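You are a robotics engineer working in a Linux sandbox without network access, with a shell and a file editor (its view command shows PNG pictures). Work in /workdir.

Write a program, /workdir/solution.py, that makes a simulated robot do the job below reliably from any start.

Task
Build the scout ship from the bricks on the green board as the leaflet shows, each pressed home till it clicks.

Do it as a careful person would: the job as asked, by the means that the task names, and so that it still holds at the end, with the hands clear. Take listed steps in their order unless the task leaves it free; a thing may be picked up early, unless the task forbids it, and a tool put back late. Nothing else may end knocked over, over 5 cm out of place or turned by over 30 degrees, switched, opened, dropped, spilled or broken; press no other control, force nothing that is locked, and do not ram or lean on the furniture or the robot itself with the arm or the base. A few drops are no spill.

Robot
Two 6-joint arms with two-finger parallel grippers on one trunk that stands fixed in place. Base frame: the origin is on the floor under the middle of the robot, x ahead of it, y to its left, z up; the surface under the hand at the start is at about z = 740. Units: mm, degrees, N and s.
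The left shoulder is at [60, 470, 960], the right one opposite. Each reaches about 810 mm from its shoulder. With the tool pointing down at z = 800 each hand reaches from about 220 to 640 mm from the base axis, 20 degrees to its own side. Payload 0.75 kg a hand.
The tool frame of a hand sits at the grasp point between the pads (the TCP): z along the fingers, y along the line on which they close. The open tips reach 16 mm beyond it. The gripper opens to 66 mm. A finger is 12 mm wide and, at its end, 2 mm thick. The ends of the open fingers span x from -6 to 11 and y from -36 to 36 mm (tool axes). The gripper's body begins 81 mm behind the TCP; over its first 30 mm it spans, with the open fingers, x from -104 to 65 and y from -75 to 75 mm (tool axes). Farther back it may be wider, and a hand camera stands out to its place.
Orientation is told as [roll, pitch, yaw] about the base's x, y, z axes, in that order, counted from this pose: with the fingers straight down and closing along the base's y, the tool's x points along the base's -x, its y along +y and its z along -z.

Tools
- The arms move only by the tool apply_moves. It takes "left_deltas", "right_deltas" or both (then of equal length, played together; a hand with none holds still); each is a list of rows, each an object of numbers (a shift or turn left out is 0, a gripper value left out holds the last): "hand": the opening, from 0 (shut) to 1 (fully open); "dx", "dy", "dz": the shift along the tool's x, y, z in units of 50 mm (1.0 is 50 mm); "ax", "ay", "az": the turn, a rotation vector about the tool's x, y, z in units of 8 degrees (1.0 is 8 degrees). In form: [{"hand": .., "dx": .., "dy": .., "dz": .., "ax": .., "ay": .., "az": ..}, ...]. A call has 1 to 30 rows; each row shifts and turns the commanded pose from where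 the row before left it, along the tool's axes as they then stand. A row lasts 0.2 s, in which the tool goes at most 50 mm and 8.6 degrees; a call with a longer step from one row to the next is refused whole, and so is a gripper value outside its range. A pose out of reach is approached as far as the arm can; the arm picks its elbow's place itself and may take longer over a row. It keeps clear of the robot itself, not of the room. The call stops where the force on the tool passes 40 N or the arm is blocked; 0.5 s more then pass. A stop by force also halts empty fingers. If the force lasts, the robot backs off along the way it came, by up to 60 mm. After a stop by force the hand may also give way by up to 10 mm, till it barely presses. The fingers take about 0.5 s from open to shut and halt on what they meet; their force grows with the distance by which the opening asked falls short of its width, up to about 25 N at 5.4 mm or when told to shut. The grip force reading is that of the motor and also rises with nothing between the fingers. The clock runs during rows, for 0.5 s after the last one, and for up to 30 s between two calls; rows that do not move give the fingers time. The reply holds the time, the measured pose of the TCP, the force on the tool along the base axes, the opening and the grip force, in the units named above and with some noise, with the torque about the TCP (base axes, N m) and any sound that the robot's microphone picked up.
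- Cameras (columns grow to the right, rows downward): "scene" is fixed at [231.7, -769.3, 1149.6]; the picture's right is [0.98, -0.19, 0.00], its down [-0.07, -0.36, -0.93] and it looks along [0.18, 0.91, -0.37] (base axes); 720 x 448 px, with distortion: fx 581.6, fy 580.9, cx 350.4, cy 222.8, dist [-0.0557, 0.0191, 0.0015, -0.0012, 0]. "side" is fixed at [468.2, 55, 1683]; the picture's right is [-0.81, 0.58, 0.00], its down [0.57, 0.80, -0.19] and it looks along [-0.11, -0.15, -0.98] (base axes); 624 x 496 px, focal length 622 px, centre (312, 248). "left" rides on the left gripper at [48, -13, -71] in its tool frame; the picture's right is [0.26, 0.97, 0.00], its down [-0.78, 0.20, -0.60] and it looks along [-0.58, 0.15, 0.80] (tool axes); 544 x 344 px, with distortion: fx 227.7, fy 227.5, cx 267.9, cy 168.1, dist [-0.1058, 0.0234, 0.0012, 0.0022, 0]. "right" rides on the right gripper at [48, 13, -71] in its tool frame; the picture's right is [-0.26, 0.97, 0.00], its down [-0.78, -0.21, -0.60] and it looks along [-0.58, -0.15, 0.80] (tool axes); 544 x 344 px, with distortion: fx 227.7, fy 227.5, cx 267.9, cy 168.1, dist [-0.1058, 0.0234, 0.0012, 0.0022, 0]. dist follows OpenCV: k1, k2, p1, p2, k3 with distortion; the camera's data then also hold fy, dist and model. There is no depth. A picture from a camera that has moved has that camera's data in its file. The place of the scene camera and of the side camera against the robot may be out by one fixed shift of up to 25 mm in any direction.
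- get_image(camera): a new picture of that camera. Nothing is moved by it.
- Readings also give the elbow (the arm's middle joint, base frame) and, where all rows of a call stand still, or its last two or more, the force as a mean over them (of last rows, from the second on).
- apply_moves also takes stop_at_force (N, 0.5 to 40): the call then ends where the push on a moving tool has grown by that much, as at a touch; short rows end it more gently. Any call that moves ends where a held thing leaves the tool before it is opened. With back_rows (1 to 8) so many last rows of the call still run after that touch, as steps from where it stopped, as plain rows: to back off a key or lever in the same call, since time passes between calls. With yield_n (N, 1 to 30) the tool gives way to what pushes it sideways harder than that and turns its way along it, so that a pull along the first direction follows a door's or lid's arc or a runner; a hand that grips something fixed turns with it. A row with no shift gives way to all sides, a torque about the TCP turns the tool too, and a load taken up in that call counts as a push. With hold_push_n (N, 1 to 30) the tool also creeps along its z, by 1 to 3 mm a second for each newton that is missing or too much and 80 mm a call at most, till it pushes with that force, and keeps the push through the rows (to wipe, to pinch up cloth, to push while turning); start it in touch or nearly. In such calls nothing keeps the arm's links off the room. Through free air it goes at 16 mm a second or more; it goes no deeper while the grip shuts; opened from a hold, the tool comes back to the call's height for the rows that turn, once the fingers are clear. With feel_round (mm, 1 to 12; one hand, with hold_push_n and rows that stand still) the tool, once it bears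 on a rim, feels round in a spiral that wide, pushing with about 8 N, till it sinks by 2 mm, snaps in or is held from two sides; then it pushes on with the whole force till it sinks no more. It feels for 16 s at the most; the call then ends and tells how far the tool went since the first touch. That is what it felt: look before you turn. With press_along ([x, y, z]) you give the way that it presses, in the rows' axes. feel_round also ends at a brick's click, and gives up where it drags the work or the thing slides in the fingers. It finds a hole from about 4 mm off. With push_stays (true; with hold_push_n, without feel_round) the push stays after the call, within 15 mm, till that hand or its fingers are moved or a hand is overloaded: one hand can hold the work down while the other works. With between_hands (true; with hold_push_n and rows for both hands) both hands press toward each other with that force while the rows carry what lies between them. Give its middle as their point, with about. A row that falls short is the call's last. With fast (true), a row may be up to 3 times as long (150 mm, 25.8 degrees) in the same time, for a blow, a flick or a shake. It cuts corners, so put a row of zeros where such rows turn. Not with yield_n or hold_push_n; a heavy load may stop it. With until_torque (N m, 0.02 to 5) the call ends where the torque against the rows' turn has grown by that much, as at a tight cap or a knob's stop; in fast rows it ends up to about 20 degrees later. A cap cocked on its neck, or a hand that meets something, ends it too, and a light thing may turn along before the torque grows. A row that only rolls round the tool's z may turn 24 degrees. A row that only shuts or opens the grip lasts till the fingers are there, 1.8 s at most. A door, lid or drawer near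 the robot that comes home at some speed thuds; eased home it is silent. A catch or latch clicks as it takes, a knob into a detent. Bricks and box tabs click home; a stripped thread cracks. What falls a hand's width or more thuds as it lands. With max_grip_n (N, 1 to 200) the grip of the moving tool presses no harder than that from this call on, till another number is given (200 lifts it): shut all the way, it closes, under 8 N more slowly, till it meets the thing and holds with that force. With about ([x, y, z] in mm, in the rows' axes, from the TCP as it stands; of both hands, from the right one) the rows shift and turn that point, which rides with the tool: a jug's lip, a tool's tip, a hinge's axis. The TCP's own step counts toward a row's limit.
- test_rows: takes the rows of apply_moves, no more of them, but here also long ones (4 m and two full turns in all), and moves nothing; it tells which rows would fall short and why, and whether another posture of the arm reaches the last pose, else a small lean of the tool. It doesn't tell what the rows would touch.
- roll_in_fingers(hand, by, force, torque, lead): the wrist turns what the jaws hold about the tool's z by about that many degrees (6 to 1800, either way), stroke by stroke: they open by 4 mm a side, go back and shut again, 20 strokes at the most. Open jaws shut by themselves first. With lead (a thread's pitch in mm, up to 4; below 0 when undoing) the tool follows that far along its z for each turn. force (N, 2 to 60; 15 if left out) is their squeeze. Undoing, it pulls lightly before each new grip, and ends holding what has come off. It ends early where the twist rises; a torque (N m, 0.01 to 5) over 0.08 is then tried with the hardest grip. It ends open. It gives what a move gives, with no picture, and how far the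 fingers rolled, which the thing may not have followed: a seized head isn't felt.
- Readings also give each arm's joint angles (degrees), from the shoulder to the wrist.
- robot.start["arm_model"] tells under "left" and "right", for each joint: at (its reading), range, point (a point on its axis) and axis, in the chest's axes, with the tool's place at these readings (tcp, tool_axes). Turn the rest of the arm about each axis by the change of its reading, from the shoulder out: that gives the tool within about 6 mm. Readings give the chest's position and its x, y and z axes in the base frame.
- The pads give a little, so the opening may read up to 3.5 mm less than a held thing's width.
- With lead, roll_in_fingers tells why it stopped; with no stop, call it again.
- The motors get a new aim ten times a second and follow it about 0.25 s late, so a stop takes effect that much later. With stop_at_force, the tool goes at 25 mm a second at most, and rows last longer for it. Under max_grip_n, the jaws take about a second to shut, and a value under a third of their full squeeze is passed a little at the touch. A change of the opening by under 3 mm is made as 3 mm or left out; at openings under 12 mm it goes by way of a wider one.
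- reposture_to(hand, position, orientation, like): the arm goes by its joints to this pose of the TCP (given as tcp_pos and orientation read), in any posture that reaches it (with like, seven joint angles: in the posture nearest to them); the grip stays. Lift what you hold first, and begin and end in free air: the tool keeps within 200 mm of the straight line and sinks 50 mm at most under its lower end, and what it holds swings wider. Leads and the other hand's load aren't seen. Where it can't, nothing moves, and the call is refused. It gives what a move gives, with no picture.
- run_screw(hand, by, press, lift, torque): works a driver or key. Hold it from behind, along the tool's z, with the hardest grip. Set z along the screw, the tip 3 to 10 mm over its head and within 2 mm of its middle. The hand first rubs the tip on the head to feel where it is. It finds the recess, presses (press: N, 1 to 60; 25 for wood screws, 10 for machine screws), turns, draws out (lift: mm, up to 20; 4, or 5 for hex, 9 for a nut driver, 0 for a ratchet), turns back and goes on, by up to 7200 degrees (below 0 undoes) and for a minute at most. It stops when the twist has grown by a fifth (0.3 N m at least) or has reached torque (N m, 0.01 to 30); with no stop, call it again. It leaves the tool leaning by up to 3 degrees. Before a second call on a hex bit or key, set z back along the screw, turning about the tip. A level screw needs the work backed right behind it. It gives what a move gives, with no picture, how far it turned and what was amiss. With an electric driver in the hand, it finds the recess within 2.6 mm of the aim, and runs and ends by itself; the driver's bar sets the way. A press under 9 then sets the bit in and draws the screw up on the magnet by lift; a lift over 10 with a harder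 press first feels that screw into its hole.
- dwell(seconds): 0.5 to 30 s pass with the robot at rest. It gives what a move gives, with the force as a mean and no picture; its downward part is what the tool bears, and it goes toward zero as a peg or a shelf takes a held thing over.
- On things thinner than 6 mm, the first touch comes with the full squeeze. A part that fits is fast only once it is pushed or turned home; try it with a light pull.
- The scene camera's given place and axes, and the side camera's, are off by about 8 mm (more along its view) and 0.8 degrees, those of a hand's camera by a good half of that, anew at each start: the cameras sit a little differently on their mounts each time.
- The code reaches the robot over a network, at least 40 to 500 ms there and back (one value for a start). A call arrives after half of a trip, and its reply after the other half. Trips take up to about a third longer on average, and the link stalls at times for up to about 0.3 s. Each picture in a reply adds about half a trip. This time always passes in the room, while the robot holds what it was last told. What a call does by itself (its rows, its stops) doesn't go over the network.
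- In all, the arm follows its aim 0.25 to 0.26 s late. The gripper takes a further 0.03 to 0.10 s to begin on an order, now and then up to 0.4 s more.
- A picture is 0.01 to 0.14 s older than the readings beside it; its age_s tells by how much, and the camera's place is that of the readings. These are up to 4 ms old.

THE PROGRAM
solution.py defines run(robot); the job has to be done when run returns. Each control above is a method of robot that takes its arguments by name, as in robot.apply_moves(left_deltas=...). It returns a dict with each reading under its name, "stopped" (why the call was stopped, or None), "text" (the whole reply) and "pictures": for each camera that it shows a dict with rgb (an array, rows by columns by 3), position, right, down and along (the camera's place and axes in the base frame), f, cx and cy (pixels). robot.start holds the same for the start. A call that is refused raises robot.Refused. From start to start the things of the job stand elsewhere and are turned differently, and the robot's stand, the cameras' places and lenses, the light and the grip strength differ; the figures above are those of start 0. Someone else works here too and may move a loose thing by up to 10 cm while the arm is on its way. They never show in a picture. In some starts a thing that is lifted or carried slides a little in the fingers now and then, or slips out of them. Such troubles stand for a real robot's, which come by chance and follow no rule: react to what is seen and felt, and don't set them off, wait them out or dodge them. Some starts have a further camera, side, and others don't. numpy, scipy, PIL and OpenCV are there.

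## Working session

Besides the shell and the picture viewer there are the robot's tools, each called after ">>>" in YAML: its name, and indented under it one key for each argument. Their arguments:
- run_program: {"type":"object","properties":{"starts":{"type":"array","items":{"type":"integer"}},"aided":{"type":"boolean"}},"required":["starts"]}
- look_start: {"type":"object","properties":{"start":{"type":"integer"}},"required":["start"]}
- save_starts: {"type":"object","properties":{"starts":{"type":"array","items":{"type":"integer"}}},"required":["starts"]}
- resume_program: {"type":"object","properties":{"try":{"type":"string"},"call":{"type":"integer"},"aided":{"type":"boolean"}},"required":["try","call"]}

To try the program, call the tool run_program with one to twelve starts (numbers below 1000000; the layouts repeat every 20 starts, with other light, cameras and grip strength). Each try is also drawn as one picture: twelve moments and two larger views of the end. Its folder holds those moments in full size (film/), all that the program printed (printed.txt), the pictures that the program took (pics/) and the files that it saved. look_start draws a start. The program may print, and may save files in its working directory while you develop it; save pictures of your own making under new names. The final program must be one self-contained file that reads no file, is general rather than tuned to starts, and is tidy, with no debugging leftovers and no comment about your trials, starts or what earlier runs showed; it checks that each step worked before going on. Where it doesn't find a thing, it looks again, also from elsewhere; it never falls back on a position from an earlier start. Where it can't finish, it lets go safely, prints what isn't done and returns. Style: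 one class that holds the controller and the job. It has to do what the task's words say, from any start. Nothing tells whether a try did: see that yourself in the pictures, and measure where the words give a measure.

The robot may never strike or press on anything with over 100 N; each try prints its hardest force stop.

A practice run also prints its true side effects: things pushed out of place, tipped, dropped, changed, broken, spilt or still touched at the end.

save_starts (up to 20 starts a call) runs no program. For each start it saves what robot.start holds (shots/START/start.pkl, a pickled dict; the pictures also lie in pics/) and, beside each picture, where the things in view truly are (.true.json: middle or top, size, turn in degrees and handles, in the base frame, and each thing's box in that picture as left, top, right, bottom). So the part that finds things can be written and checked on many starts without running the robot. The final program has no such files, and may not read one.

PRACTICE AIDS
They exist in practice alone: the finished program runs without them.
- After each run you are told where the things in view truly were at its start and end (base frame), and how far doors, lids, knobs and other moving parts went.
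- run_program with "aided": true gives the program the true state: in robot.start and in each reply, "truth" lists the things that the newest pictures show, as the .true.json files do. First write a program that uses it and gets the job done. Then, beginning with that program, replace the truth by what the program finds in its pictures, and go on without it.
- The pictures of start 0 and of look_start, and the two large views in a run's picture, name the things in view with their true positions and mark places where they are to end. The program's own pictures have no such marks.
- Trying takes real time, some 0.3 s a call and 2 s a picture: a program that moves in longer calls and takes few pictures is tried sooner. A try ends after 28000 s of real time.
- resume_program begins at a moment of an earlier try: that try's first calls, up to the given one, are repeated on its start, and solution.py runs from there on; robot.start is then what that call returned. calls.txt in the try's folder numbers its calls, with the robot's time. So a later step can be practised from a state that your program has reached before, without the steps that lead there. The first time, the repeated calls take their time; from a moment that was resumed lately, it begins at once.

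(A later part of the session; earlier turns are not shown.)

```bash
cd /workdir && cat src/d_bricks.py
```

```text
# ---------------------------------------------------------------- bricks

HEIGHT, LIP, WALL, STUD_RADIUS, STUD_HEIGHT = 9.6, 1.7, 1.4, 2.4, 1.7
MIDDLE = np.array([0, 0, HEIGHT / 2])
HOLLOW, STUD_TOP, STUD_SIDE = 8, 9, 10


def make_shape(length, sloped=False):
    """A brick two studs wide: its faces, samples on its edges, its studs and the turns that leave it alike."""
    half = np.array([4 * length - .1, 7.9])
    front = [(half[0], LIP), (0, HEIGHT)] if sloped else [(half[0], HEIGHT)]
    profile = np.array([(-half[0], 0), (half[0], 0), *front, (-half[0], HEIGHT)])
    count = len(profile)
    rings = [np.insert(profile, 1, side * half[1], axis=1) for side in (-1, 1)]
    sides = np.roll(rings[0], -1, 0) - rings[0]
    normals = np.vstack([unit(np.cross([0, 1, 0], sides)), [[0, -1, 0], [0, 1, 0]]])
    lines = [(rings[0][i], rings[1][i], (i - 1) % count, i) for i in range(count)]
    lines += [(rings[k][i], rings[k][(i + 1) % count], i, count + k) for k in (0, 1) for i in range(count)]
    samples = []
    for first, last, *faces in lines:
        pieces = int(np.ceil(np.linalg.norm(last - first) / 2))
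        samples += [(first + (last - first) * (i + .5) / pieces, (last - first) / pieces, faces) for i in range(pieces)]
    points, spans, faces = map(np.array, zip(*samples))
    studs = np.array([(x, y) for x in np.arange(4 - 4 * length, 0 if sloped else 4 * length, 8.) for y in (-4, 4)])
    spokes = np.array([about_z(angle)[:, 0] for angle in range(0, 360, 45)] * len(studs))
    rims = np.repeat(np.c_[studs, np.full(len(studs), HEIGHT + STUD_HEIGHT)], 8, 0) + STUD_RADIUS * spokes
    corners = np.vstack(rings)
    rests = [UP, np.array([0., 1., 0.]), np.array([1., 0., 0.])]
    rests += [np.array([0., -1., 0.]), about_y(-140)[:, 2], -UP] if sloped else [-UP]
    return Record(half=half, sloped=sloped, normals=normals, offsets=(corners @ normals.T).max(0), corners=corners,
                  points=points, spans=spans, faces=faces, studs=studs, rims=rims, spokes=spokes,
                  hull=np.vstack([corners, rims]), radius=np.hypot(*half), rests=rests,
                  tubes=np.array([(x, 0) for x in np.arange(8 - 4 * length, 4 * length, 8.)]),
                  alike=[0] if sloped else [0, 90, 180, 270] if length == 2 else [0, 180])


SHAPES = {"2x2": make_shape(2), "2x3": make_shape(3), "2x4": make_shape(4), "slope": make_shape(2, sloped=True)}


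def colour_score(view, colour):
    """Above 0 where a pixel has this colour; it is sure from 1 on."""
    red, blue, bright = view.red, view.blue, view.bright
    margins = {
        "red": lambda: [(red + blue - .25) / .1, (.25 - blue) / .1, (blue + .42) / .1],
        "orange": lambda: [(red - .48) / .07, (-blue - .35) / .1],
        "yellow": lambda: [(-blue - .62) / .1, (.5 - red) / .07],
        "blue": lambda: [(blue - .12) / .1, (.06 - red) / .1],
        "purple": lambda: [(blue - .2) / .1, (red - .12) / .1],
        "white": lambda: [(blue + .16) / .05, (.12 - blue) / .05, (red + .17) / .07, (.14 - red) / .05,
                          (bright - view.on_plate * view.plate_bright) / .15],
        "black": lambda: [(-.7 - bright) / .25, (.35 - np.abs(blue)) / .1, (.35 - red) / .1,
                          np.maximum((.2 - view.green) / .07, (-.95 - bright) / .2)],
        "sheen": lambda: [view.on_mat * 2 - 1, (.13 - view.green) / .05, (.35 - np.abs(blue)) / .1, (.4 - red) / .1,
                          (.15 - bright) / .1],
        "ground": lambda: [np.maximum(np.minimum((view.green - .17) / .05, (.02 - blue) / .07),
                                      np.min([(-blue - .14) / .05, (blue + .62) / .1, (.44 - red) / .07], 0))],
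    }
    return np.clip(np.min(margins[colour](), 0), -1, 1)


def evidence(view, colour):
    """+1 where the picture shows this colour, -1 where it shows the ground, 0 where it can't tell."""
    own = colour_score(view, colour)
    if colour == "black":
        own = np.maximum(own, colour_score(view, "sheen"))
    against = np.maximum(colour_score(view, "ground"), .15)
    return (np.where(own > -1, np.maximum(own, 0) + np.minimum(own, 0) * against, -against)
            * (1 - view.hidden)).astype(np.float32)


def cast(shape, eye, lines):
    """For sight lines from `eye` (brick frame): the face that each meets (-1: none) and where."""
    closing = lines @ shape.normals.T
    closing[np.abs(closing) < 1e-9] = 1e-9
    reach = (shape.offsets - shape.normals @ eye) / closing
    entering = np.where(closing < 0, reach, -np.inf)
    hit = entering.max(1) < np.where(closing > 0, reach, np.inf).min(1)
    return np.where(hit, entering.argmax(1), -1), eye + lines * np.maximum(entering.max(1), 0)[:, None]


def through_studs(shape, eye, lines, radius=STUD_RADIUS):
    """For sight lines: whether each passes through a stud, and whether it enters by the stud's top."""
    rise = np.where(np.abs(lines[:, 2:]) < 1e-6, 1e-6, lines[:, 2:])
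    top, foot = ((eye + lines * (level - eye[2]) / rise)[:, None, :2] - shape.studs
                 for level in (HEIGHT + STUD_HEIGHT, HEIGHT))
    span = foot - top
    share = np.clip(-(top * span).sum(-1) / np.maximum((span * span).sum(-1), 1e-9), 0, 1)
    return ((np.linalg.norm(top + share[..., None] * span, axis=-1) < radius).any(1),
            (np.linalg.norm(top, axis=-1) < radius).any(1) & (eye[2] > HEIGHT))


def brick_edges(shape, eye, creases):
    """Samples on a brick's outline as seen from `eye`, with or without the creases inside it."""
    facing = (shape.normals @ eye > shape.offsets)[shape.faces]
    outline = facing[:, 0] != facing[:, 1]
    keep = (facing.any(1) if creases else outline) & ~through_studs(shape, eye, unit(shape.points - eye))[0]
    lines = unit(shape.rims - eye)
    proud = (cast(shape, eye, lines)[0] < 0) & ~through_studs(shape, eye, lines, STUD_RADIUS - .1)[0] | \
        (cast(shape, eye, lines)[0] < 0) & (shape.spokes @ (MIDDLE - eye) * (eye[2] - HEIGHT) > 0)
    return Record(points=np.vstack([shape.points[keep], shape.rims[proud]]),
                  along=np.vstack([unit(shape.spans[keep]), np.cross(UP, shape.spokes[proud])]),
                  outward=np.vstack([shape.normals[shape.faces[keep]].sum(1), shape.spokes[proud] + UP]),
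                  weight=np.r_[np.where(outline[keep], 1., .3), np.full(proud.sum(), .3)])


def patches(shape, eye, lines):
    """For sight lines: a number for each evenly lit part of the brick that they meet, -1 where they miss it."""
    face, points = cast(shape, eye, lines)
    part = face.copy()
    hollow = (face == 0) & (box_distance(points, shape.half - WALL) < 0)
    tube = np.linalg.norm(points[:, None, :2] - shape.tubes, axis=-1).min(1)
    part[hollow & (np.abs(tube - 2.83) > .45)] = HOLLOW
    studded, on_top = through_studs(shape, eye, lines)
    studded &= (face < 0) | (eye[2] > HEIGHT)
    part[studded] = np.where(on_top[studded], STUD_TOP, STUD_SIDE)
    return part


def make_sighting(view, camera, colour, centre, radius):
    """The part of a picture round a point of the table, made ready for fitting a brick of this colour."""
    point = carry(inverse(camera), centre)
    pixel, size = project(view, point), view.focal[0] * radius / max(point[2], 40)
    low = np.clip(pixel - size, 0, view.rgb.shape[1::-1]).astype(int)
    high = np.clip(pixel + size + 1, 0, view.rgb.shape[1::-1]).astype(int)
    pixels = np.stack(np.meshgrid(*map(np.arange, low, high)), -1).reshape(-1, 2)
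    proof = evidence(view, colour)
    smooth = cv2.GaussianBlur(view.rgb, (0, 0), .5)
    at = pixels[:, 1], pixels[:, 0]
    return Record(view=view, camera=camera, evidence=proof, smooth=smooth, pixels=pixels, votes=proof[at],
                  lines=sight_lines(view, pixels.astype(float)) if len(pixels) else np.zeros((0, 3)),
                  tones=np.log(smooth[at] + 25), free=view.hidden[at] < .5, scale=view.focal[0] / max(point[2], 40))


def blob_pixel(sighting):
    """The middle of the strongest patch of the wanted colour, or None."""
    mask = np.zeros(sighting.evidence.shape, np.uint8)
    mask[sighting.pixels[:, 1], sighting.pixels[:, 0]] = sighting.votes > .3
    count, _, stats, middles = cv2.connectedComponentsWithStats(cv2.morphologyEx(mask, cv2.MORPH_OPEN, np.ones((3, 3))))
    if count < 2 or stats[1:, cv2.CC_STAT_AREA].max() < 40 * sighting.scale ** 2:
        return None
    return middles[1 + stats[1:, cv2.CC_STAT_AREA].argmax()]


def attitudes(shape, flat):
    """Rotations that cover the ways a brick can rest on level ground, or else all the ways it can lean."""
    if flat:
        ups = shape.rests
    else:
        rings = ((18, 8), (36, 12), (54, 16), (72, 16), (108, 16), (126, 16), (144, 12), (162, 8))
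        ups = [about_z(360 * i / count) @ about_y(tilt)[:, 2] for tilt, count in rings
               for i in range(count // len(shape.alike))]
    leans = [Rotation.align_vectors(UP, up)[0].as_matrix() for up in ups]
    return np.array([about_z(heading) @ lean for lean in leans for heading in range(0, 360, 10 if flat else 15)])


def rough_poses(shape, sightings, centre, turns, count):
    """The likeliest unlike poses, out of these rotations, of a brick whose middle lies near `centre`."""
    score, pad = np.zeros(len(turns)), 110
    for sighting in sightings:
        view, to_camera = sighting.view, inverse(sighting.camera)
        middle = carry(to_camera, centre)
        flatten = (project(view, middle + to_camera[:3, :3].T) - project(view, middle)).T @ turns
        pixels, steps = (np.einsum("hij,kj->hki", flatten, v) for v in (shape.points - MIDDLE, shape.spans))
        facing = ((sighting.camera[:3, 3] - centre) @ turns @ shape.normals.T > shape.offsets - shape.normals @ MIDDLE)
        facing = facing[:, shape.faces]
        outline = facing[..., 0] != facing[..., 1]
        normals = steps[..., ::-1] * [1, -1]
        normals *= np.sign((normals * pixels).sum(-1, keepdims=True))
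        area = normals[..., 0] * outline
        swept = (normals * pixels).sum(-1, keepdims=True) * outline[..., None]
        pixels = pixels - (pixels * swept).sum(1, keepdims=True) / swept.sum(1, keepdims=True) / 1.5
        blob = blob_pixel(sighting)
        origin, size = tuple(map(float, project(view, middle) if blob is None else blob)), (2 * pad + 1,) * 2
        summed = cv2.getRectSubPix(sighting.evidence, size, origin).cumsum(1)
        summed -= summed[:, [pad]]
        ridges, slot = ridge_maps(cv2.getRectSubPix(sighting.smooth, size, origin), 6), ridge_slots(normals)
        length = np.linalg.norm(steps, axis=-1) * np.where(outline, 1, .5) * facing.any(-1)
        x, y = np.moveaxis(np.clip(np.round(pixels).astype(int), 12 - pad, pad - 12) + pad, -1, 0)
        slides = np.round(np.array([-1.6, -.8, 0, .8, 1.6]) * sighting.scale).astype(int)
        score += np.max([(summed[y + j, x + i] * area + 3 * (ridges[slot, y + j, x + i] - .3) * length).sum(1)
                         for i, j in product(slides, slides)], 0) / sighting.scale ** 2
    poses = []
    for best in np.argsort(-score):
        pose = frame(turns[best], centre - turns[best] @ MIDDLE)
        if all(turn_between(shape, pose, other) > 28 for other in poses):
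            poses.append(pose)
        if len(poses) == count:
            break
    return poses


def turn_between(shape, first, second):
    traces = [np.trace((first[:3, :3] @ about_z(angle)).T @ second[:3, :3]) for angle in shape.alike]
    return np.degrees(np.arccos(np.clip((max(traces) - 1) / 2, -1, 1)))


def brick_terms(shape, sighting, seen, reach):
    """Edge terms of a brick: from afar by its colour's outline, from near by all its edges."""
    close = reach <= 2
    edges = brick_edges(shape, inverse(seen)[:3, 3], close)
    image, least = (sighting.smooth, 9) if close else (sighting.evidence, .3)
    return edge_terms(sighting.view, image, seen, edges, reach, least, sighting.view.hidden)


def refine(shape, sightings, pose, prior=None, reaches=(7, 5, 4, 3, 2, 2, 1.5)):
    """The brick's pose that best fits the pictures, each trusted to a fraction of a mm and the last most.

    A prior is a pose and a matrix that weighs the step to it.
    """
    for reach in reaches:
        matrix, vector = np.diag(np.repeat([3., 12.], 3) ** -2.), np.zeros(6)
        for sighting in sightings:
            terms = brick_terms(shape, sighting, inverse(sighting.camera) @ pose, reach)
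            doubt = np.diag(np.repeat([.05 if sighting is sightings[-1] else .3, .2], 3) ** 2)
            soften = np.linalg.inv(np.eye(6) + terms.matrix @ doubt)
            matrix, vector = matrix + soften @ terms.matrix, vector + soften @ terms.vector
        if prior is not None:
            matrix, vector = matrix + prior[1], vector + prior[1] @ step_between(pose, prior[0])
        pose = pose @ moved(np.linalg.solve(matrix, vector))
    return pose


def likeness(shape, sighting, seen):
    """How well a brick at this pose explains a picture, in square mm of its outline."""
    eye = inverse(seen)[:3, 3]
    part = patches(shape, eye, sighting.lines @ seen[:3, :3])
    score, typical = np.where(part == HOLLOW, np.maximum(sighting.votes, .5), sighting.votes)[part >= 0].sum(), {}
    for number in np.unique(part[(part >= 0) & sighting.free]):
        tones = sighting.tones[(part == number) & sighting.free]
        typical[number] = np.median(tones, 0)
        uneven = np.square(tones - typical[number]).mean(1)
        score -= .7 * (uneven / (uneven + (.25 if number in (HOLLOW, STUD_SIDE) else .1) ** 2)).sum()
        score -= .15 * len(tones) * (number in (HOLLOW, STUD_SIDE))
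    if HOLLOW in typical and 0 in typical:
        score += (part == HOLLOW).sum() * np.clip((typical[0].max() - typical[HOLLOW].max() - .25) / .3, -.8, .2)
    edges = brick_edges(shape, eye, True)
    pixels, normals = edge_pixels(sighting.view, seen, edges)
    offsets, strength = strongest_step(sighting.smooth, pixels, normals, 1.5)
    support = strength / (strength + 12) * np.exp(-offsets ** 2) - .3
    support *= edges.weight * (sample(sighting.view.hidden, pixels[None], 1)[0] < .5)
    return score / sighting.scale ** 2 + 3 * support.sum()


def resting(shape, pose, level):
    """The pose lowered onto level ground, with a weight that leaves it free only to slide and turn there."""
    pose = shifted(z=level - carry(pose, shape.hull)[:, 2].min()) @ pose
    up = np.outer(pose[2, :3], pose[2, :3])
    weight = np.zeros((6, 6))
    weight[:3, :3], weight[3:, 3:] = up / .4 ** 2, (np.eye(3) - up) / .3 ** 2
    return pose, weight


def fit_brick(shape, sightings, centre, levels, may_lean):
    """Poses that a brick near `centre` may have, flat on one of the levels or leaning, the likeliest first."""
    fits = []
    for flat in (True, False):
        for rough in rough_poses(shape, sightings, centre, attitudes(shape, flat), 8 if flat or may_lean else 3):
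            for pose in [rough] if shape.sloped else [rough, rough @ frame(about_x(180), 2 * MIDDLE)]:
                if flat:
                    lowest = carry(pose, shape.hull)[:, 2].min()
                    prior = resting(shape, pose, min(levels, key=lambda level: abs(level - lowest)))
                    pose, cost = refine(shape, sightings, prior[0], prior), 0
                else:
                    pose = refine(shape, sightings, pose)
                    cost = (8 if may_lean else 30) + 6 * max(min(levels) - 1.5 - carry(pose, shape.hull)[:, 2].min(), 0)
                score = np.mean([likeness(shape, s, inverse(s.camera) @ pose) for s in sightings]) - cost
                fits.append(Record(pose=pose, score=score, flat=flat))
    return sorted(fits, key=lambda fit: -fit.score)


def crossing(sightings, level):
    """The point that the colour blobs of the pictures show, near this height; None if there is no blob."""
    matrix, vector, count = np.diag([1e-6, 1e-6, .02]), np.array([0, 0, .02 * level]), 0
    for sighting in sightings:
        pixel = blob_pixel(sighting)
        if pixel is not None:
            line = sighting.camera[:3, :3] @ sight_lines(sighting.view, pixel)
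            across = np.eye(3) - np.outer(line, line)
            matrix, vector, count = matrix + across, vector + across @ sighting.camera[:3, 3], count + 1
    return np.linalg.solve(matrix, vector) if count else None


def colour_blobs(view, colour):
    """Points just above the board where a picture shows a brick-sized patch of this colour."""
    mask = ((colour_score(view, colour) > .3) & (view.hidden < .5)).astype(np.uint8)
    count, _, stats, middles = cv2.connectedComponentsWithStats(cv2.morphologyEx(mask, cv2.MORPH_OPEN, np.ones((3, 3))))
    centres = []
    for (*_, width, height, area), middle in zip(stats[1:], middles[1:]):
        line = sight_lines(view, middle)
        sight = view.pose[:3, :3] @ line
        if sight[2] < -.35:
            distance = (BOARD_TOP + 4 - view.pose[2, 3]) / sight[2]
            size = (distance * line[2] / view.focal[0]) ** 2 * line[2]
            if 70 < area * size < (900 if colour == "white" else 520) and max(width, height) ** 2 < 4 * area:
                centres.append(view.pose[:3, 3] + distance * sight)
    return centres


def in_plain_view(view, point, within):
    """Whether a brick at this point would show whole in a picture, and near enough."""
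    points = carry(inverse(view.pose), point + 12 * np.vstack([np.eye(3), -np.eye(3), np.zeros(3)]))
    return (points[:, 2].min() > .6 * np.linalg.norm(points[-1]) and np.linalg.norm(points[-1]) < within
            and sample(view.hidden, project(view, points)[None], 1).max() < .1)


def squared(pose, closing):
    """A brick's pose in the tool frame once the fingers have centred it and lined up this axis of it."""
    axes = Rotation.align_vectors([0, 1, 0], pose[:3, :3] @ closing)[0].as_matrix() @ pose[:3, :3]
    return frame(axes, carry(pose, MIDDLE) * [1, 0, 1] - axes @ MIDDLE)


def unblocked(points, eye, parts):
    """Whether each point can be seen from `eye` past these parts of the ship."""
    free = np.ones(len(points), bool)
    for part in parts:
        near, far = carry(inverse(part.seat), eye), carry(inverse(part.seat), points)
        face, entry = cast(Record(normals=part.shape.normals, offsets=part.shape.offsets - .2), near, unit(far - near))
        free &= (face < 0) | (np.linalg.norm(entry - near, axis=1) > np.linalg.norm(far - near, axis=1))
    return free


def joined(*pieces):
    return Record(**{name: np.concatenate([vars(piece)[name] for piece in pieces]) for name in vars(pieces[0])})


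def ship_edges(parts, eye):
    """Samples on the edges of the ship (plate frame); those that can't be seen from `eye` have no weight."""
    pieces = []
    for part in parts:
        edges, axes = brick_edges(part.shape, carry(inverse(part.seat), eye), True), part.seat[:3, :3]
        points = carry(part.seat, edges.points)
        pieces.append(Record(points=points, along=edges.along @ axes.T, outward=edges.outward @ axes.T,
                             weight=.5 * edges.weight * unblocked(points, eye, parts)))
    return joined(*pieces)


def stud_arcs(shape, eye):
    """Samples on the sides that the studs turn toward `eye`."""
    spokes = np.array([about_z(angle) @ unit(eye * [1, 1, 0]) for angle in (-40, 0, 40)] * len(shape.studs))
    centres = np.repeat(np.c_[shape.studs, np.full(len(shape.studs), HEIGHT + STUD_HEIGHT / 2)], 3, 0)
    return Record(points=centres + STUD_RADIUS * spokes, along=np.cross(UP, spokes), outward=spokes,
                  weight=np.full(len(spokes), 1.5 * (eye[2] > HEIGHT)))


def fit_held(shape, view, mount, pose):
    """The pose in the tool frame of a brick between the fingers; it is expected at `pose`, but may have slid."""
    middle, to_camera, spread = carry(pose, MIDDLE), inverse(mount), np.array([1., 1., 1.])

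    def slid(x, z, pitch):
        return frame(about_y(pitch), middle + [x, 0, z]) @ shifted(*-middle) @ pose

    def edges_at(place):
        edges = brick_edges(shape, carry(inverse(place), mount[:3, 3]), True)
        edges.weight = np.where(np.abs(edges.along @ place[1, :3]) > .9, 2., .5)
        return edges

    slides = np.array(list(product(np.arange(-8, 8.1, .5), [0], np.arange(-3, 7.1, 1))))
    options = []
    for pitch in range(-42, 43, 6):
        place = slid(0, 0, pitch)
        edges = joined(edges_at(place), stud_arcs(shape, carry(inverse(place), mount[:3, 3])))
        score = (edge_support(view, to_camera @ place, edges, slides @ mount[:3, :3], view.fingers)
                 - np.log1p(np.square(slides).sum(1)) - 2 * np.log1p((pitch / 2) ** 2))
        options.append((score.max(), *slides[score.argmax(), ::2], pitch))
    score, *slide = max(options)
    state = np.array(slide, float)
    expected = state * (np.abs(state) > 1.6)
    for reach in (2, 2, 1.5, 1.5):
        place = slid(*state)
        terms = edge_terms(view, view.tones, to_camera @ place, edges_at(place), reach, 8, view.fingers)
        lever = np.array([step_between(place, slid(*state + .01 * step)) for step in np.eye(3)]).T / .01
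        state += np.linalg.solve(lever.T @ terms.matrix @ lever + np.diag(spread ** -2),
                                 lever.T @ terms.vector + (expected - state) / spread ** 2)
    return slid(*state), score
```

```bash
cd /workdir && cat src/e_room.py
```

```text
# ---------------------------------------------------------------- room for the hands

PAD = np.array([4.55, 0, TIP])
BODY = np.array([[x, y, z] for x, half, levels in (
    (-112, 24, (-85, -150)), (-70, 24, (-85,)), (65, 25, (-68, -90)), (28, 75, (-75, -111)), (-28, 75, (-75, -111)),
    (-33, 60, (-40,)), (27, 60, (-40,)), (-45, 45, (-220,)), (45, 45, (-220,)))
    for y in np.linspace(-half, half, 5) for z in levels], float)
LOWEST_ANGLES = np.array([-100., -40, 22, -85, 18, -170])
HIGHEST_ANGLES = np.array([100., 68, 150, 85, 122, 170])
PITCHES = (0, 12, -12, 24, -24, 32, -32, 38, -38, 44, -44, 50, -50)


def hand_points(opening):
    """Points on the hand (tool axes), and the room that each needs beyond what the fingertips need."""
    corners = np.vstack([finger_points(opening, side, (0, 3, 6, 10, 15, 22, 30, 40)) for side in (-1, 1)])
    points = np.vstack([corners, corners.reshape(-1, 2, 2, 3).mean(1).reshape(-1, 3), BODY])
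    return points, np.minimum(.07 * (TIP - points[:, 2]), 7)


def brick_box(shape, pose):
    half = np.r_[shape.half, (HEIGHT + STUD_HEIGHT) / 2]
    return Record(pose=pose @ shifted(z=half[2]), half=half, rounding=0.)


def box_clearance(room, points):
    return np.min([box_distance(carry(inverse(box.pose), points), box.half) - box.rounding for box in room.boxes]
                  + [np.full(points.shape[:-1], np.inf)], 0)


def clearance(room, points):
    """The distance of points from the table, the board, the leaflet behind it, the robot's stand and the boxes."""
    on_board = carry(inverse(room.board), points)
    x, z = points[..., 0], points[..., 2]
    gaps = [z - TABLE_TOP, box_distance(on_board + 4 * UP, np.r_[BOARD_HALF, 4]),
            .85 * (BOARD_HALF[1] + 18 + .6 * (z - TABLE_TOP) - on_board[..., 1]), np.maximum(x - 185, z - 838)]
    return np.minimum(np.min(gaps, 0), box_clearance(room, points))


def hand_clearance(room, poses, opening):
    points, slack = hand_points(opening)
    return (clearance(room, np.array([carry(pose, points) for pose in poses])) - slack).min()


def strain(joints):
    """0 for an easy posture, more toward the arm's limits, and infinite beyond them."""
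    if joints is None or (joints < LOWEST_ANGLES).any() or (joints > HIGHEST_ANGLES).any():
        return np.inf
    return np.square(np.maximum(16 - np.minimum(joints - LOWEST_ANGLES, HIGHEST_ANGLES - joints), 0)).sum() / 8


def in_steps(hand, stops, pace, swing=8.):
    """Joint angles from the first stop on through the others, at most so many mm and degrees of the tool apart."""
    path = []
    for first, last in zip(stops, stops[1:]):
        count, excess = 1, 1.
        while excess >= 1:
            count = int(np.ceil(count * excess))
            leg = np.linspace(first, last, count + 1)
            poses = [forward(hand, joints) for joints in leg]
            steps = np.array([step_between(a, b) for a, b in zip(poses, poses[1:])])
            excess = max(np.linalg.norm(steps[:, :3], axis=1).max() / pace,
                         np.linalg.norm(steps[:, 3:], axis=1).max() / swing) * 1.0001
        path += list(leg[1:])
    return path


def grip_at(point, closing, approach):
    """The tool's pose that puts the middle between its fingertips on a point."""
    axes = np.c_[np.cross(closing, approach), closing, approach]
    return frame(axes, point - axes @ PAD)


def upright_grips(shape):
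    """Ways to hold a brick by its long sides for building, with the fingertips clear of the studs below it."""
    for pitch, side in product((0, 8, -8, 15, -15, 22, -22), (1, -1)):
        point, closing = np.array([.8, 0, 4.1 + 4.6 * abs(np.sin(np.radians(pitch)))]), np.array([0., side, 0.])
        yield Record(pose=grip_at(point, closing, about_y(pitch) @ -UP), closing=closing, width=2 * shape.half[1],
                     cost=abs(pitch))


def any_grips(shape, pose, rolls):
    """Ways to hold a brick that lies anyhow; a roll leans the fingers toward one of the two faces they take."""
    down = -pose[2, :3]
    for axis, side, pitch, roll, depth in product((0, 1), (1, -1), PITCHES, rolls, (1.5, 0, -1.5)):
        closing = np.eye(3)[axis] * side
        if abs(closing @ down) > .6:
            continue
        approach = turn(pitch * closing) @ unit(down - closing * (closing @ down))
        point = MIDDLE
        if shape.sloped:
            point = np.array([0, 0, 2.5] if axis == 0 else [-1.5, 0, 4.2])
            if axis == 0 and abs(approach[1]) < .55:
                continue
        lean = turn(roll * np.cross(closing, approach))
        yield Record(pose=grip_at(point + depth * approach, lean @ closing, lean @ approach), closing=closing,
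                     width=2 * shape.half[axis], cost=.2 * abs(pitch) + 2 * abs(roll) + 3 * (1.5 - depth)
                     + 20 * abs(closing @ down) + 10 * (shape.sloped > axis))


def crowding(gap):
    """The cost of passing things this closely."""
    return 3 * max(3 - gap, 0) ** 2 if gap > .5 else np.inf


def pressing_pose(shape, grip):
    """The tool's pose, in the brick's frame and turned as in this grip, with each fingertip on a row of studs."""
    axes, x = grip[:3, :3], shape.studs[:, 0].mean()
    if abs(axes[2, 0]) < .07:
        return frame(axes, [x, 0, HEIGHT + STUD_HEIGHT] - axes @ PAD)
    low_corner = [-4.8 * np.sign(axes[2, 0]), 0, 0]
    toward = np.sign((axes @ low_corner)[0])
    x = min(shape.studs[:, 0], key=lambda column: abs(column - x - toward))
    return frame(axes, [x + .8 * toward, 0, HEIGHT + STUD_HEIGHT] - axes @ (PAD + low_corner))


def topple(shape, axes):
    """For a brick let go at this attitude, free to roll about y: the angle it falls through, and its lead on
    the attitude from which it would fall the other way."""
    points = (shape.hull - MIDDLE + np.array([1.3, 0, .5]) * shape.sloped) @ axes.T
    angles = np.radians(np.arange(-120, 121, 2))
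    heights = (np.outer(np.sin(angles), points[:, 0]) - np.outer(np.cos(angles), points[:, 2])).max(1)
    way = 1 if heights[61] < heights[59] else -1
    fall = np.argmax(np.diff(heights[60::way]) > 0)
    return 2 * way * fall, 2 * np.argmax(np.diff(heights[60 + way * fall::-way]) < 0) - 2 * fall


def releases(shape, in_hand):
    """Ways to let go of a held brick on level ground at the origin, those that leave it most upright first."""
    points, slack = hand_points(FULL_OPENING / 2)
    options = []
    for pitch in PITCHES:
        tool = frame(about_y(pitch) @ DOWN)
        tool = shifted(*-carry(tool @ in_hand, MIDDLE)) @ tool
        foot = carry(tool @ in_hand, shape.hull)[:, 2].min()
        drop = max(1 + foot - (carry(tool, points)[:, 2] - slack).min(), 0)
        fall, lead = topple(shape, (tool @ in_hand)[:3, :3])
        rest = resting(shape, frame(about_y(fall)) @ tool @ in_hand, 0)[0]
        upright = tilt_of(rest) < 20
        if drop < 4:
            options.append(Record(tool=shifted(z=drop - foot) @ tool, rest=rest, upright=upright, cost=(
                .2 * abs(pitch) + 4 * drop + .5 * abs(fall) + 2 * max(22 - lead, 0)
                + (not upright) * (60 + tilt_of(rest)))))
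    return sorted(options, key=lambda option: option.cost)


def free_spots(room):
    """Places on the mat and on the table before the robot, with the room that a brick would have there."""
    spots = ground_grid((420, 0), (150, 420), 12, BOARD_TOP).reshape(-1, 3)
    on_board = carry(inverse(room.board), spots)
    rim = box_distance(on_board, BOARD_HALF)
    spots[rim > 0, 2] = TABLE_TOP
    gaps = np.min([box_clearance(room, spots + 3 * UP), np.abs(rim) + 10 * (rim < 0),
                   BOARD_HALF[1] - 30 - on_board[:, 1]], 0)
    keep = (gaps > 24) & ((rim < 0) | (np.abs(spots[:, 1]) < 130))
    return spots[keep], gaps[keep]
```

```bash
cd /workdir && sed -n 1,380p src/f_job.py
```

```text
# ---------------------------------------------------------------- the job

# The leaflet's steps: colour, kind, place on the plate, layer and the way the brick faces.
STEPS = [("white", "2x4", -16, 0, 0, 0), ("yellow", "2x2", 8, 0, 0, 0), ("orange", "slope", 24, 0, 0, 0),
         ("blue", "slope", -16, 16, 0, 90), ("blue", "slope", -16, -16, 0, -90), ("white", "2x3", -20, 0, 1, 0),
         ("black", "slope", 0, 0, 1, 0), ("red", "slope", -24, 0, 2, 0)]
KINDS = {"white": ("2x3", "2x4"), "yellow": ("2x2",), "purple": ("2x2",), "orange": ("slope",), "blue": ("slope",),
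         "black": ("slope",), "red": ("slope",)}
PARKED = {"left": frame(DOWN, (300, 400, 1000)), "right": frame(DOWN, (300, -400, 1000))}
FRICTION = np.array([.15, .9, .25, .15, .25, .15])
SAG = np.array([0, 1.25, .3, 0, .05, 0])
STIFFNESS = np.array([50., 300, 250, 115, 115, 60])
SEEKING = ((0, 0), (.8, 0), (-.8, 0), (0, .7), (0, -.7), (1.6, 0), (-1.6, 0), (.8, .7), (-.8, -.7), (0, 0))
SEEKING_BACKED = ((-.6, 0), (-.8, .7), (-1, -.7), (-1.8, 0), (-1, 1.3), (-1, -1.3), (.6, 0), (-.6, 0))
COARSE, FINE = (25, 16, 10, 6, 4, 3, 2, 2), (9, 6, 4, 3, 2, 2)


class ShipBuilder:
    """Moves the arms, keeps track of what lies where, and builds. A step that goes amiss raises RuntimeError."""

    def __init__(self, robot):
        self.robot, self.now = robot, robot.start
        self.belief = new_belief()
        self.aim = {hand: self.joints(hand) for hand in HANDS}
        self.sag = {hand: SAG.copy() for hand in HANDS}
        self.mat, self.views_taken = {}, dict.fromkeys(HANDS, 0)
        self.loose, self.built, self.held = [], [], None
        self.active, self.last_seen = HANDS[0], None
        self.clicks = self.searches = 0

    # ------------------------------------------------------------ readings

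    def hear(self, reply):
        self.now = reply
        self.clicks += any(line.startswith("heard") and "click" in line for line in reply["text"].splitlines())

    def joints(self, hand):
        roll, pitch, yaw = self.now[hand + "_orientation"]
        return backward(hand, frame(about_z(yaw) @ about_y(pitch) @ about_x(roll) @ DOWN, self.now[hand + "_tcp_pos"]))

    def tool(self, hand):
        return tool_pose(self.belief.mean, hand, self.joints(hand))

    def opening(self, hand):
        return self.now[hand + "_grip_width"]

    def reach(self, hand, pose):
        return joints_for(self.belief.mean, hand, pose)

    def slab(self, name):
        return slab_pose(self.belief.mean, name)

    def room(self, but=None):
        boxes = [brick_box(part.shape, self.slab("plate") @ part.seat) for part in self.built]
        if "plate" in self.belief.known:
            boxes.append(Record(pose=self.slab("plate"), half=np.r_[PLATE_HALF, STUD_HEIGHT], rounding=0.))
        for brick in self.loose:
            if brick is not but and brick.pose is not None:
                boxes.append(brick_box(brick.shape, brick.pose))
            elif brick is not but:
                boxes.append(Record(pose=shifted(*brick.centre), half=np.array([1., 1., 0.]) * (
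                    9 if brick.colour == "white" else 3), rounding=10.))
        board = self.slab("board") if "board" in self.belief.known else frame(about_z(-90), (450, 0, BOARD_TOP))
        return Record(board=board, boxes=boxes)

    # ------------------------------------------------------------ motion

    def send(self, hand, aims, grip=None, **options):
        """Plays these motor aims, one a row."""
        poses = [forward(hand, joints) for joints in [self.aim[hand]] + in_steps(hand, [self.aim[hand]] + aims, 49, 8.5)]
        rows = [dict(zip(("dx", "dy", "dz", "ax", "ay", "az"), (step_between(a, b) / np.repeat([50, 8], 3)).tolist()))
                for a, b in zip(poses, poses[1:])]
        if grip is not None:
            rows[0]["hand"] = min(grip / FULL_OPENING, 1.)
        for first in range(0, len(rows), 30):
            self.hear(self.robot.apply_moves(**{hand + "_deltas": rows[first:first + 30]}, **options))
            if self.now["stopped"]:
                self.aim[hand] = self.joints(hand)
                return False
        self.aim[hand] = aims[-1]
        return True

    def drive(self, hand, goals, pace=40., grip=None, free=True):
        """Takes the joints through these angles, with each motor's aim leading by its sag and friction."""
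        here, aims = self.joints(hand), []
        lag = here - self.aim[hand]
        for joints in in_steps(hand, [here] + goals, pace):
            moving = np.abs(joints - here) > .03
            lag = np.where(moving, self.sag[hand] - FRICTION * np.sign(joints - here), lag)
            aims.append(joints - lag)
            here = joints
        if not self.send(hand, aims, grip):
            raise RuntimeError(f"the {hand} hand was stopped on its way")
        if free:
            self.sag[hand] += (.4 if pace > 10 else .2) * moving * np.clip(self.joints(hand) - goals[-1], -1, 1)

    def anchor(self, hand, pose):
        """Gives the arm an absolute aim in free air."""
        yaw, pitch, roll = Rotation.from_matrix(pose[:3, :3] @ DOWN).as_euler("ZYX", degrees=True).tolist()
        self.hear(self.robot.reposture_to(hand=hand, position=pose[:3, 3].tolist(), orientation=[roll, pitch, yaw]))
        self.aim[hand] = backward(hand, pose)

    def raised(self, hand, joints, height):
        """A posture with the tool at least this high, drawn toward the shoulder if need be."""
        pose = forward(hand, joints)
        rise = max(height - pose[2, 3], 0)
        inward = unit((SHOULDER[hand] - pose[:3, 3]) * [1, 1, 0])
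        options = [backward(hand, shifted(*rise * (UP + share * inward)) @ pose) for share in (0, .3, .6, 1)]
        return next((option for option in options if strain(option) < np.inf), joints)

    def travel(self, hand, goal, grip=None):
        """Takes the hand from one free posture to another, as high as it needs to clear everything."""
        room, here = self.room(), self.joints(hand)
        opening = max(self.opening(hand), grip or 0)

        def leeway(path):
            poses = [tool_pose(self.belief.mean, hand, joints) for joints in path]
            gap = hand_clearance(room, poses, opening)
            if self.held is None or self.held.hand != hand:
                return gap
            load = carry(self.held.pose, self.held.shape.points[::2])
            return min(gap, clearance(room, np.array([carry(pose, load) for pose in poses])).min())

        needed = min(20, leeway([here]) - 1, leeway([goal]) - 1)
        for height in (0, 798, 812, 835, 870, 920, 980):
            stops = [self.raised(hand, here, height), self.raised(hand, goal, height), goal]
            stops = [b for a, b in zip([here] + stops, stops) if np.abs(b - a).max() > .01] or [goal]
            if leeway(in_steps(hand, [here] + stops, 12)) >= needed:
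                return self.drive(hand, stops, grip=grip)
        raise RuntimeError(f"the {hand} hand has no free way")

    def park(self, hand):
        if np.linalg.norm(self.tool(hand)[:3, 3] - PARKED[hand][:3, 3]) > 40:
            self.travel(hand, backward(hand, PARKED[hand]))

    def use(self, hand):
        self.park(HANDS[hand == "left"])
        self.active = hand

    def go(self, hand, pose, pace=15., free=True):
        """A short straight move of the tool."""
        goal = self.reach(hand, pose)
        if goal is None:
            raise RuntimeError(f"the {hand} hand can't reach")
        self.drive(hand, [goal], pace, free=free)

    def settle(self, hand, pose, within, tries):
        """Moves the tool to a pose till it is there within so many mm sideways and a few in height."""
        for _ in range(tries):
            miss = carry(self.tool(hand), PAD) - carry(pose, PAD)
            if np.hypot(*miss[:2]) < within and abs(miss[2]) < 2.5:
                return
            self.go(hand, pose, 5)

    def bend_for(self, hand, force):
        """How far the motors' aims have to lead for the fingertips to push with this force."""
        joints = self.joints(hand)
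        tips = np.array([carry(forward(hand, joints + .01 * step), PAD) for step in np.vstack([np.zeros(6), np.eye(6)])])
        levers = (tips[1:] - tips[0]) / np.radians(.01) / 1000
        return np.degrees(levers @ force / STIFFNESS)

    def set_fingers(self, hand, width, **options):
        self.hear(self.robot.apply_moves(**{hand + "_deltas": [{"hand": min(width / FULL_OPENING, 1.)}]}, **options))

    # ------------------------------------------------------------ looking

    def picture(self, hand):
        picture = self.robot.get_image(camera=hand)["pictures"][hand]
        return make_view(picture, hand, self.joints(hand), self.opening(hand))

    def prepare(self, view):
        balance(view, self.mat[view.hand])
        view.hidden = view.fingers = finger_mask(view, self.belief.mount[view.hand])
        return view

    def mount(self, hand):
        return self.belief.mount[hand] @ moved(self.belief.mean[PART[hand]][9:15])

    def look(self, hand, nudged=False):
        """Takes a picture, and corrects by it where the hand, the board, the plate and the loose bricks are."""
        return self.digest(self.prepare(self.picture(hand)), nudged)

    def digest(self, view, nudged=False):
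        belief, hand = self.belief, view.hand
        self.views_taken[hand] += 1
        age(belief, view)
        view.handful = view.fingers.copy()
        if self.held is not None and self.held.hand == hand:
            cover(view.handful, view, carry(inverse(self.mount(hand)) @ self.held.pose, self.held.shape.hull), 5)
        view.hidden = self.masked(view)
        if nudged:
            belief.mean[PART["plate"]] += plate_shift(belief, view, self.built)
            belief.spread[PART["plate"], PART["plate"]] += np.eye(3)
            view.hidden = self.masked(view)
        names = [name for name in ("board", "plate") if name in belief.known]
        while names:
            before = belief.mean, belief.spread
            view.fits = absorb(belief, view, names, COARSE if self.views_taken[hand] < 5 else FINE, self.built)
            worst = min(names, key=lambda name: (view.fits[name].hits + 4) / (view.fits[name].free + 4))
            if view.fits[worst].hits + 4 > .45 * view.fits[worst].free:
                break
            belief.mean, belief.spread = before
            names.remove(worst)
        view.fitting = [name for name in names if view.fits[name].hits > 30]
        view.pose, view.hidden = camera_pose(belief, view), self.masked(view)
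        view.on_mat, view.on_plate = np.zeros((2, *view.bright.shape), np.float32)
        view.plate_bright = 0
        paint_slab(view.on_mat, view, inverse(view.pose) @ self.slab("board"), MAT_HALF - 1)
        if "plate" in belief.known:
            paint_slab(view.on_plate, view, inverse(view.pose) @ self.slab("plate"), PLATE_HALF + 3)
            view.on_mat *= 1 - view.on_plate
            bare = view.bright[(view.on_plate > view.hidden) & (view.green < .15)]
            view.plate_bright = np.median(bare) + .25 if len(bare) else 0
            self.note_bricks(view)
        return view

    def masked(self, view):
        """The parts of a picture that the fingers, the held brick and the ship cover."""
        mask, to_camera = view.handful.copy(), inverse(camera_pose(self.belief, view))
        for part in self.built:
            points = carry(to_camera @ self.slab("plate") @ part.seat, part.shape.hull)
            if points[:, 2].min() > 20:
                cover(mask, view, points, 4)
        return mask

    def note_bricks(self, view):
        """Adds the bricks that a picture shows to the list, and strikes those that have gone."""
        board, eye = inverse(self.slab("board")), view.pose[:3, 3]
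        shown = []
        for colour in KINDS:
            for centre in colour_blobs(view, colour):
                distance, place = np.linalg.norm(centre - eye), carry(board, centre)
                if distance > 400 or place[1] > BOARD_HALF[1] + 15 or centre[0] < 185 or abs(place[0]) > 380:
                    continue
                near = [brick for brick in self.loose if brick.colour == colour and not any(brick is b for b in shown)
                        and np.linalg.norm((brick.centre - centre)[:2]) < 8 + max(distance, brick.distance) / 20]
                brick = min(near, key=lambda b: np.linalg.norm(b.centre - centre), default=None)
                if brick is None:
                    brick = Record(colour=colour, centre=centre, distance=distance, shape=None, pose=None,
                                   seen_by=set(), count=0)
                    self.loose.append(brick)
                elif brick.pose is None and distance < brick.distance:
                    brick.centre, brick.distance = centre, distance
                brick.count += 1
                shown.append(brick)
        self.loose = [brick for brick in self.loose if any(brick is b for b in shown) or not in_plain_view(
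            view, brick.centre, max(.9 * brick.distance, 200))]

    def viewpoint(self, hand, target, height, unlike=(), ahead=(25, 0, 55, 90)):
        """A posture near the present one that shows a point from this height, from another side than these views."""
        room, here, options = self.room(), self.joints(hand), []
        outward = unit((target - SHOULDER[hand]) * [1, 1, 0])
        for heading, (rank, offset), lean in product(range(0, 360, 15), enumerate(ahead), (0, 15, 30)):
            axes = turn(lean * np.cross(outward, UP)) @ about_z(heading) @ DOWN
            pose = frame(axes, target - axes @ [-offset, 0, height])
            joints = self.reach(hand, pose)
            cost = strain(joints)
            if cost < np.inf:
                eye = (pose @ MOUNT[hand])[:3, 3]
                apart = min((angle_between(eye - target, view.pose[:3, 3] - target) for view in unlike), default=90)
                cost += 10 * rank + lean + .08 * np.abs(joints - here).max() + 4 * max(42 - apart, 0)
                options.append((cost, joints, pose))
        for _, joints, pose in sorted(options, key=lambda option: option[0]):
            if hand_clearance(room, [pose], FULL_OPENING) > 12:
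                return joints
        raise RuntimeError(f"the {hand} hand has no place to look from")

    def look_at(self, hand, target, height, unlike=()):
        self.use(hand)
        self.travel(hand, self.viewpoint(hand, target, height, unlike), None if self.held else FULL_OPENING)
        return self.look(hand)

    @staticmethod
    def nearer_hand(point):
        return HANDS[int(point[1] < 0)]

    def get_bearings(self):
        """Finds the cameras' mounts, the board and the plate, and learns how the arms stray from their readings."""
        views = [self.picture(hand) for hand in HANDS]
        for view in views:
            self.mat[view.hand] = mat_colour(view.rgb)[0]
            balance(view, self.mat[view.hand])
            self.belief.mount[view.hand] = fit_mount([view])
            self.prepare(view)
        score, place = find_board(self.belief, views)
        set_slab(self.belief, "board", place, (15, 15, 4))
        for view in views:
            self.digest(view)
        for hand in HANDS:
            self.anchor(hand, forward(hand, self.joints(hand)))
        centre = carry(self.slab("board"), np.array([0, -40, 0]))
        first = self.nearer_hand(centre)
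        views = [self.look_at(first, centre, 150)]
        views.append(self.look_at(first, centre, 150, views))
        score, place = find_plate(self.belief, views)
        set_slab(self.belief, "plate", place, (8, 8, 5))
        self.last_seen = centre
        for hand in (first, HANDS[first == "left"]):
            views = []
            for _ in range(3):
                views.append(self.look_at(hand, self.slab("plate")[:3, 3], 90, views))

    def survey(self, height=150):
        for x in (-220, 0, 200):
            target = carry(self.slab("board"), np.array([x, -50, 0]))
            target[0] = max(target[0], 280)
            self.look_at(self.nearer_hand(target), target, height)

    def sightings(self, views, colour, centre, radius):
        return [make_sighting(view, view.pose, colour, centre, radius) for view in views]

    def fit(self, brick, views):
        """Sets a loose brick's kind and pose from close pictures; returns by how much these beat the next best."""
        radius = max(SHAPES[kind].radius for kind in KINDS[brick.colour])
        centre = crossing(self.sightings(views, brick.colour, brick.centre, radius + 8), brick.centre[2])
        if centre is None:
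            return None
        sightings = [s for s in self.sightings(views, brick.colour, centre, radius + 10) if s.free.sum() > 500]
        rim = box_distance(carry(inverse(self.slab("board")), centre), BOARD_HALF)
        on_plate = box_distance(carry(inverse(self.slab("plate")), centre), PLATE_HALF)
        levels = [level for level, near in ((TABLE_TOP, rim > -8), (BOARD_TOP, rim < radius),
                                            (LEVEL["plate"] + STUD_HEIGHT, on_plate < 3)) if near]
        may_lean = -8 < rim < radius + 4 or box_clearance(self.room(brick), centre) < radius + 4
        fits = sorted((Record(shape=SHAPES[kind], **vars(fit)) for kind in KINDS[brick.colour]
                       for fit in fit_brick(SHAPES[kind], sightings, centre, levels, may_lean)), key=lambda f: -f.score)
        best = fits[0]
        if best.score < .25 * 4 * best.shape.half.prod():
            return None
        brick.shape, brick.pose, brick.flat, brick.centre = best.shape, best.pose, best.flat, carry(best.pose, MIDDLE)
        brick.distance, brick.score = 150, best.score
        return best.score - max((fit.score for fit in fits if fit.shape is not best.shape
                                 or turn_between(best.shape, best.pose, fit.pose) > 20), default=0)

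    def inspect(self, brick, hand):
        """Looks at a brick from several sides till its pose is plain; False if no brick is there."""
        views = []
        while len(views) < 4:
            views.append(self.look_at(hand, brick.centre, 50, views))
            if not any(brick is other for other in self.loose):
                return False
            if len(views) > 1:
                lead = self.fit(brick, views)
                if lead is None or lead > 18:
                    break
        if lead is None:
            self.loose = [other for other in self.loose if other is not brick]
            return False
        brick.seen_by.add(hand)
        for other in self.loose:
            if other is not brick and other.pose is None and np.linalg.norm(other.centre - brick.centre) < 50:
                self.fit(other, views)
        return True

    def search(self, colour, around):
        """Looks over the board and the table round it, from a point outward, till a brick of this colour shows."""
        known = [brick for brick in self.loose if brick.colour == colour]
        board = self.slab("board")
        targets = [carry(board, np.array([x, y, 0.])) for x in range(-260, 261, 130) for y in (-140, -45, 50)]
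        targets = [np.maximum(target, [270, -np.inf, 0]) for target in [around] + targets]
        self.searches += 1
        for target in sorted(targets, key=lambda target: np.linalg.norm(target - around)):
            views = []
            for _ in range(2 if target is targets[0] or self.searches % 2 == 0 else 1):
                views.append(self.look_at(self.nearer_hand(target), target, 110, views))
            if any(b.colour == colour and not any(b is k for k in known) for b in self.loose):
                return

    def find(self, part):
        """A closely inspected loose brick for this part of the ship."""
        seat = self.seat(part)[:3, 3]
        for _ in range(14):
            likely = [brick for brick in self.loose if brick.colour == part.colour
                      and (brick.shape is part.shape or not brick.seen_by)]
            if not likely:
                self.search(part.colour, self.last_seen)
                continue
            brick = min(likely, key=lambda b: np.linalg.norm(b.centre - seat) + 400 / b.count
                        + 300 * (b.shape is not part.shape) + 500 * (b.shape is not None and b.shape is not part.shape))
            self.last_seen = brick.centre
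            hand = min(HANDS, key=lambda h: max(np.linalg.norm((brick.centre - SHOULDER[h])[:2]) - 590, 0) * 10
```

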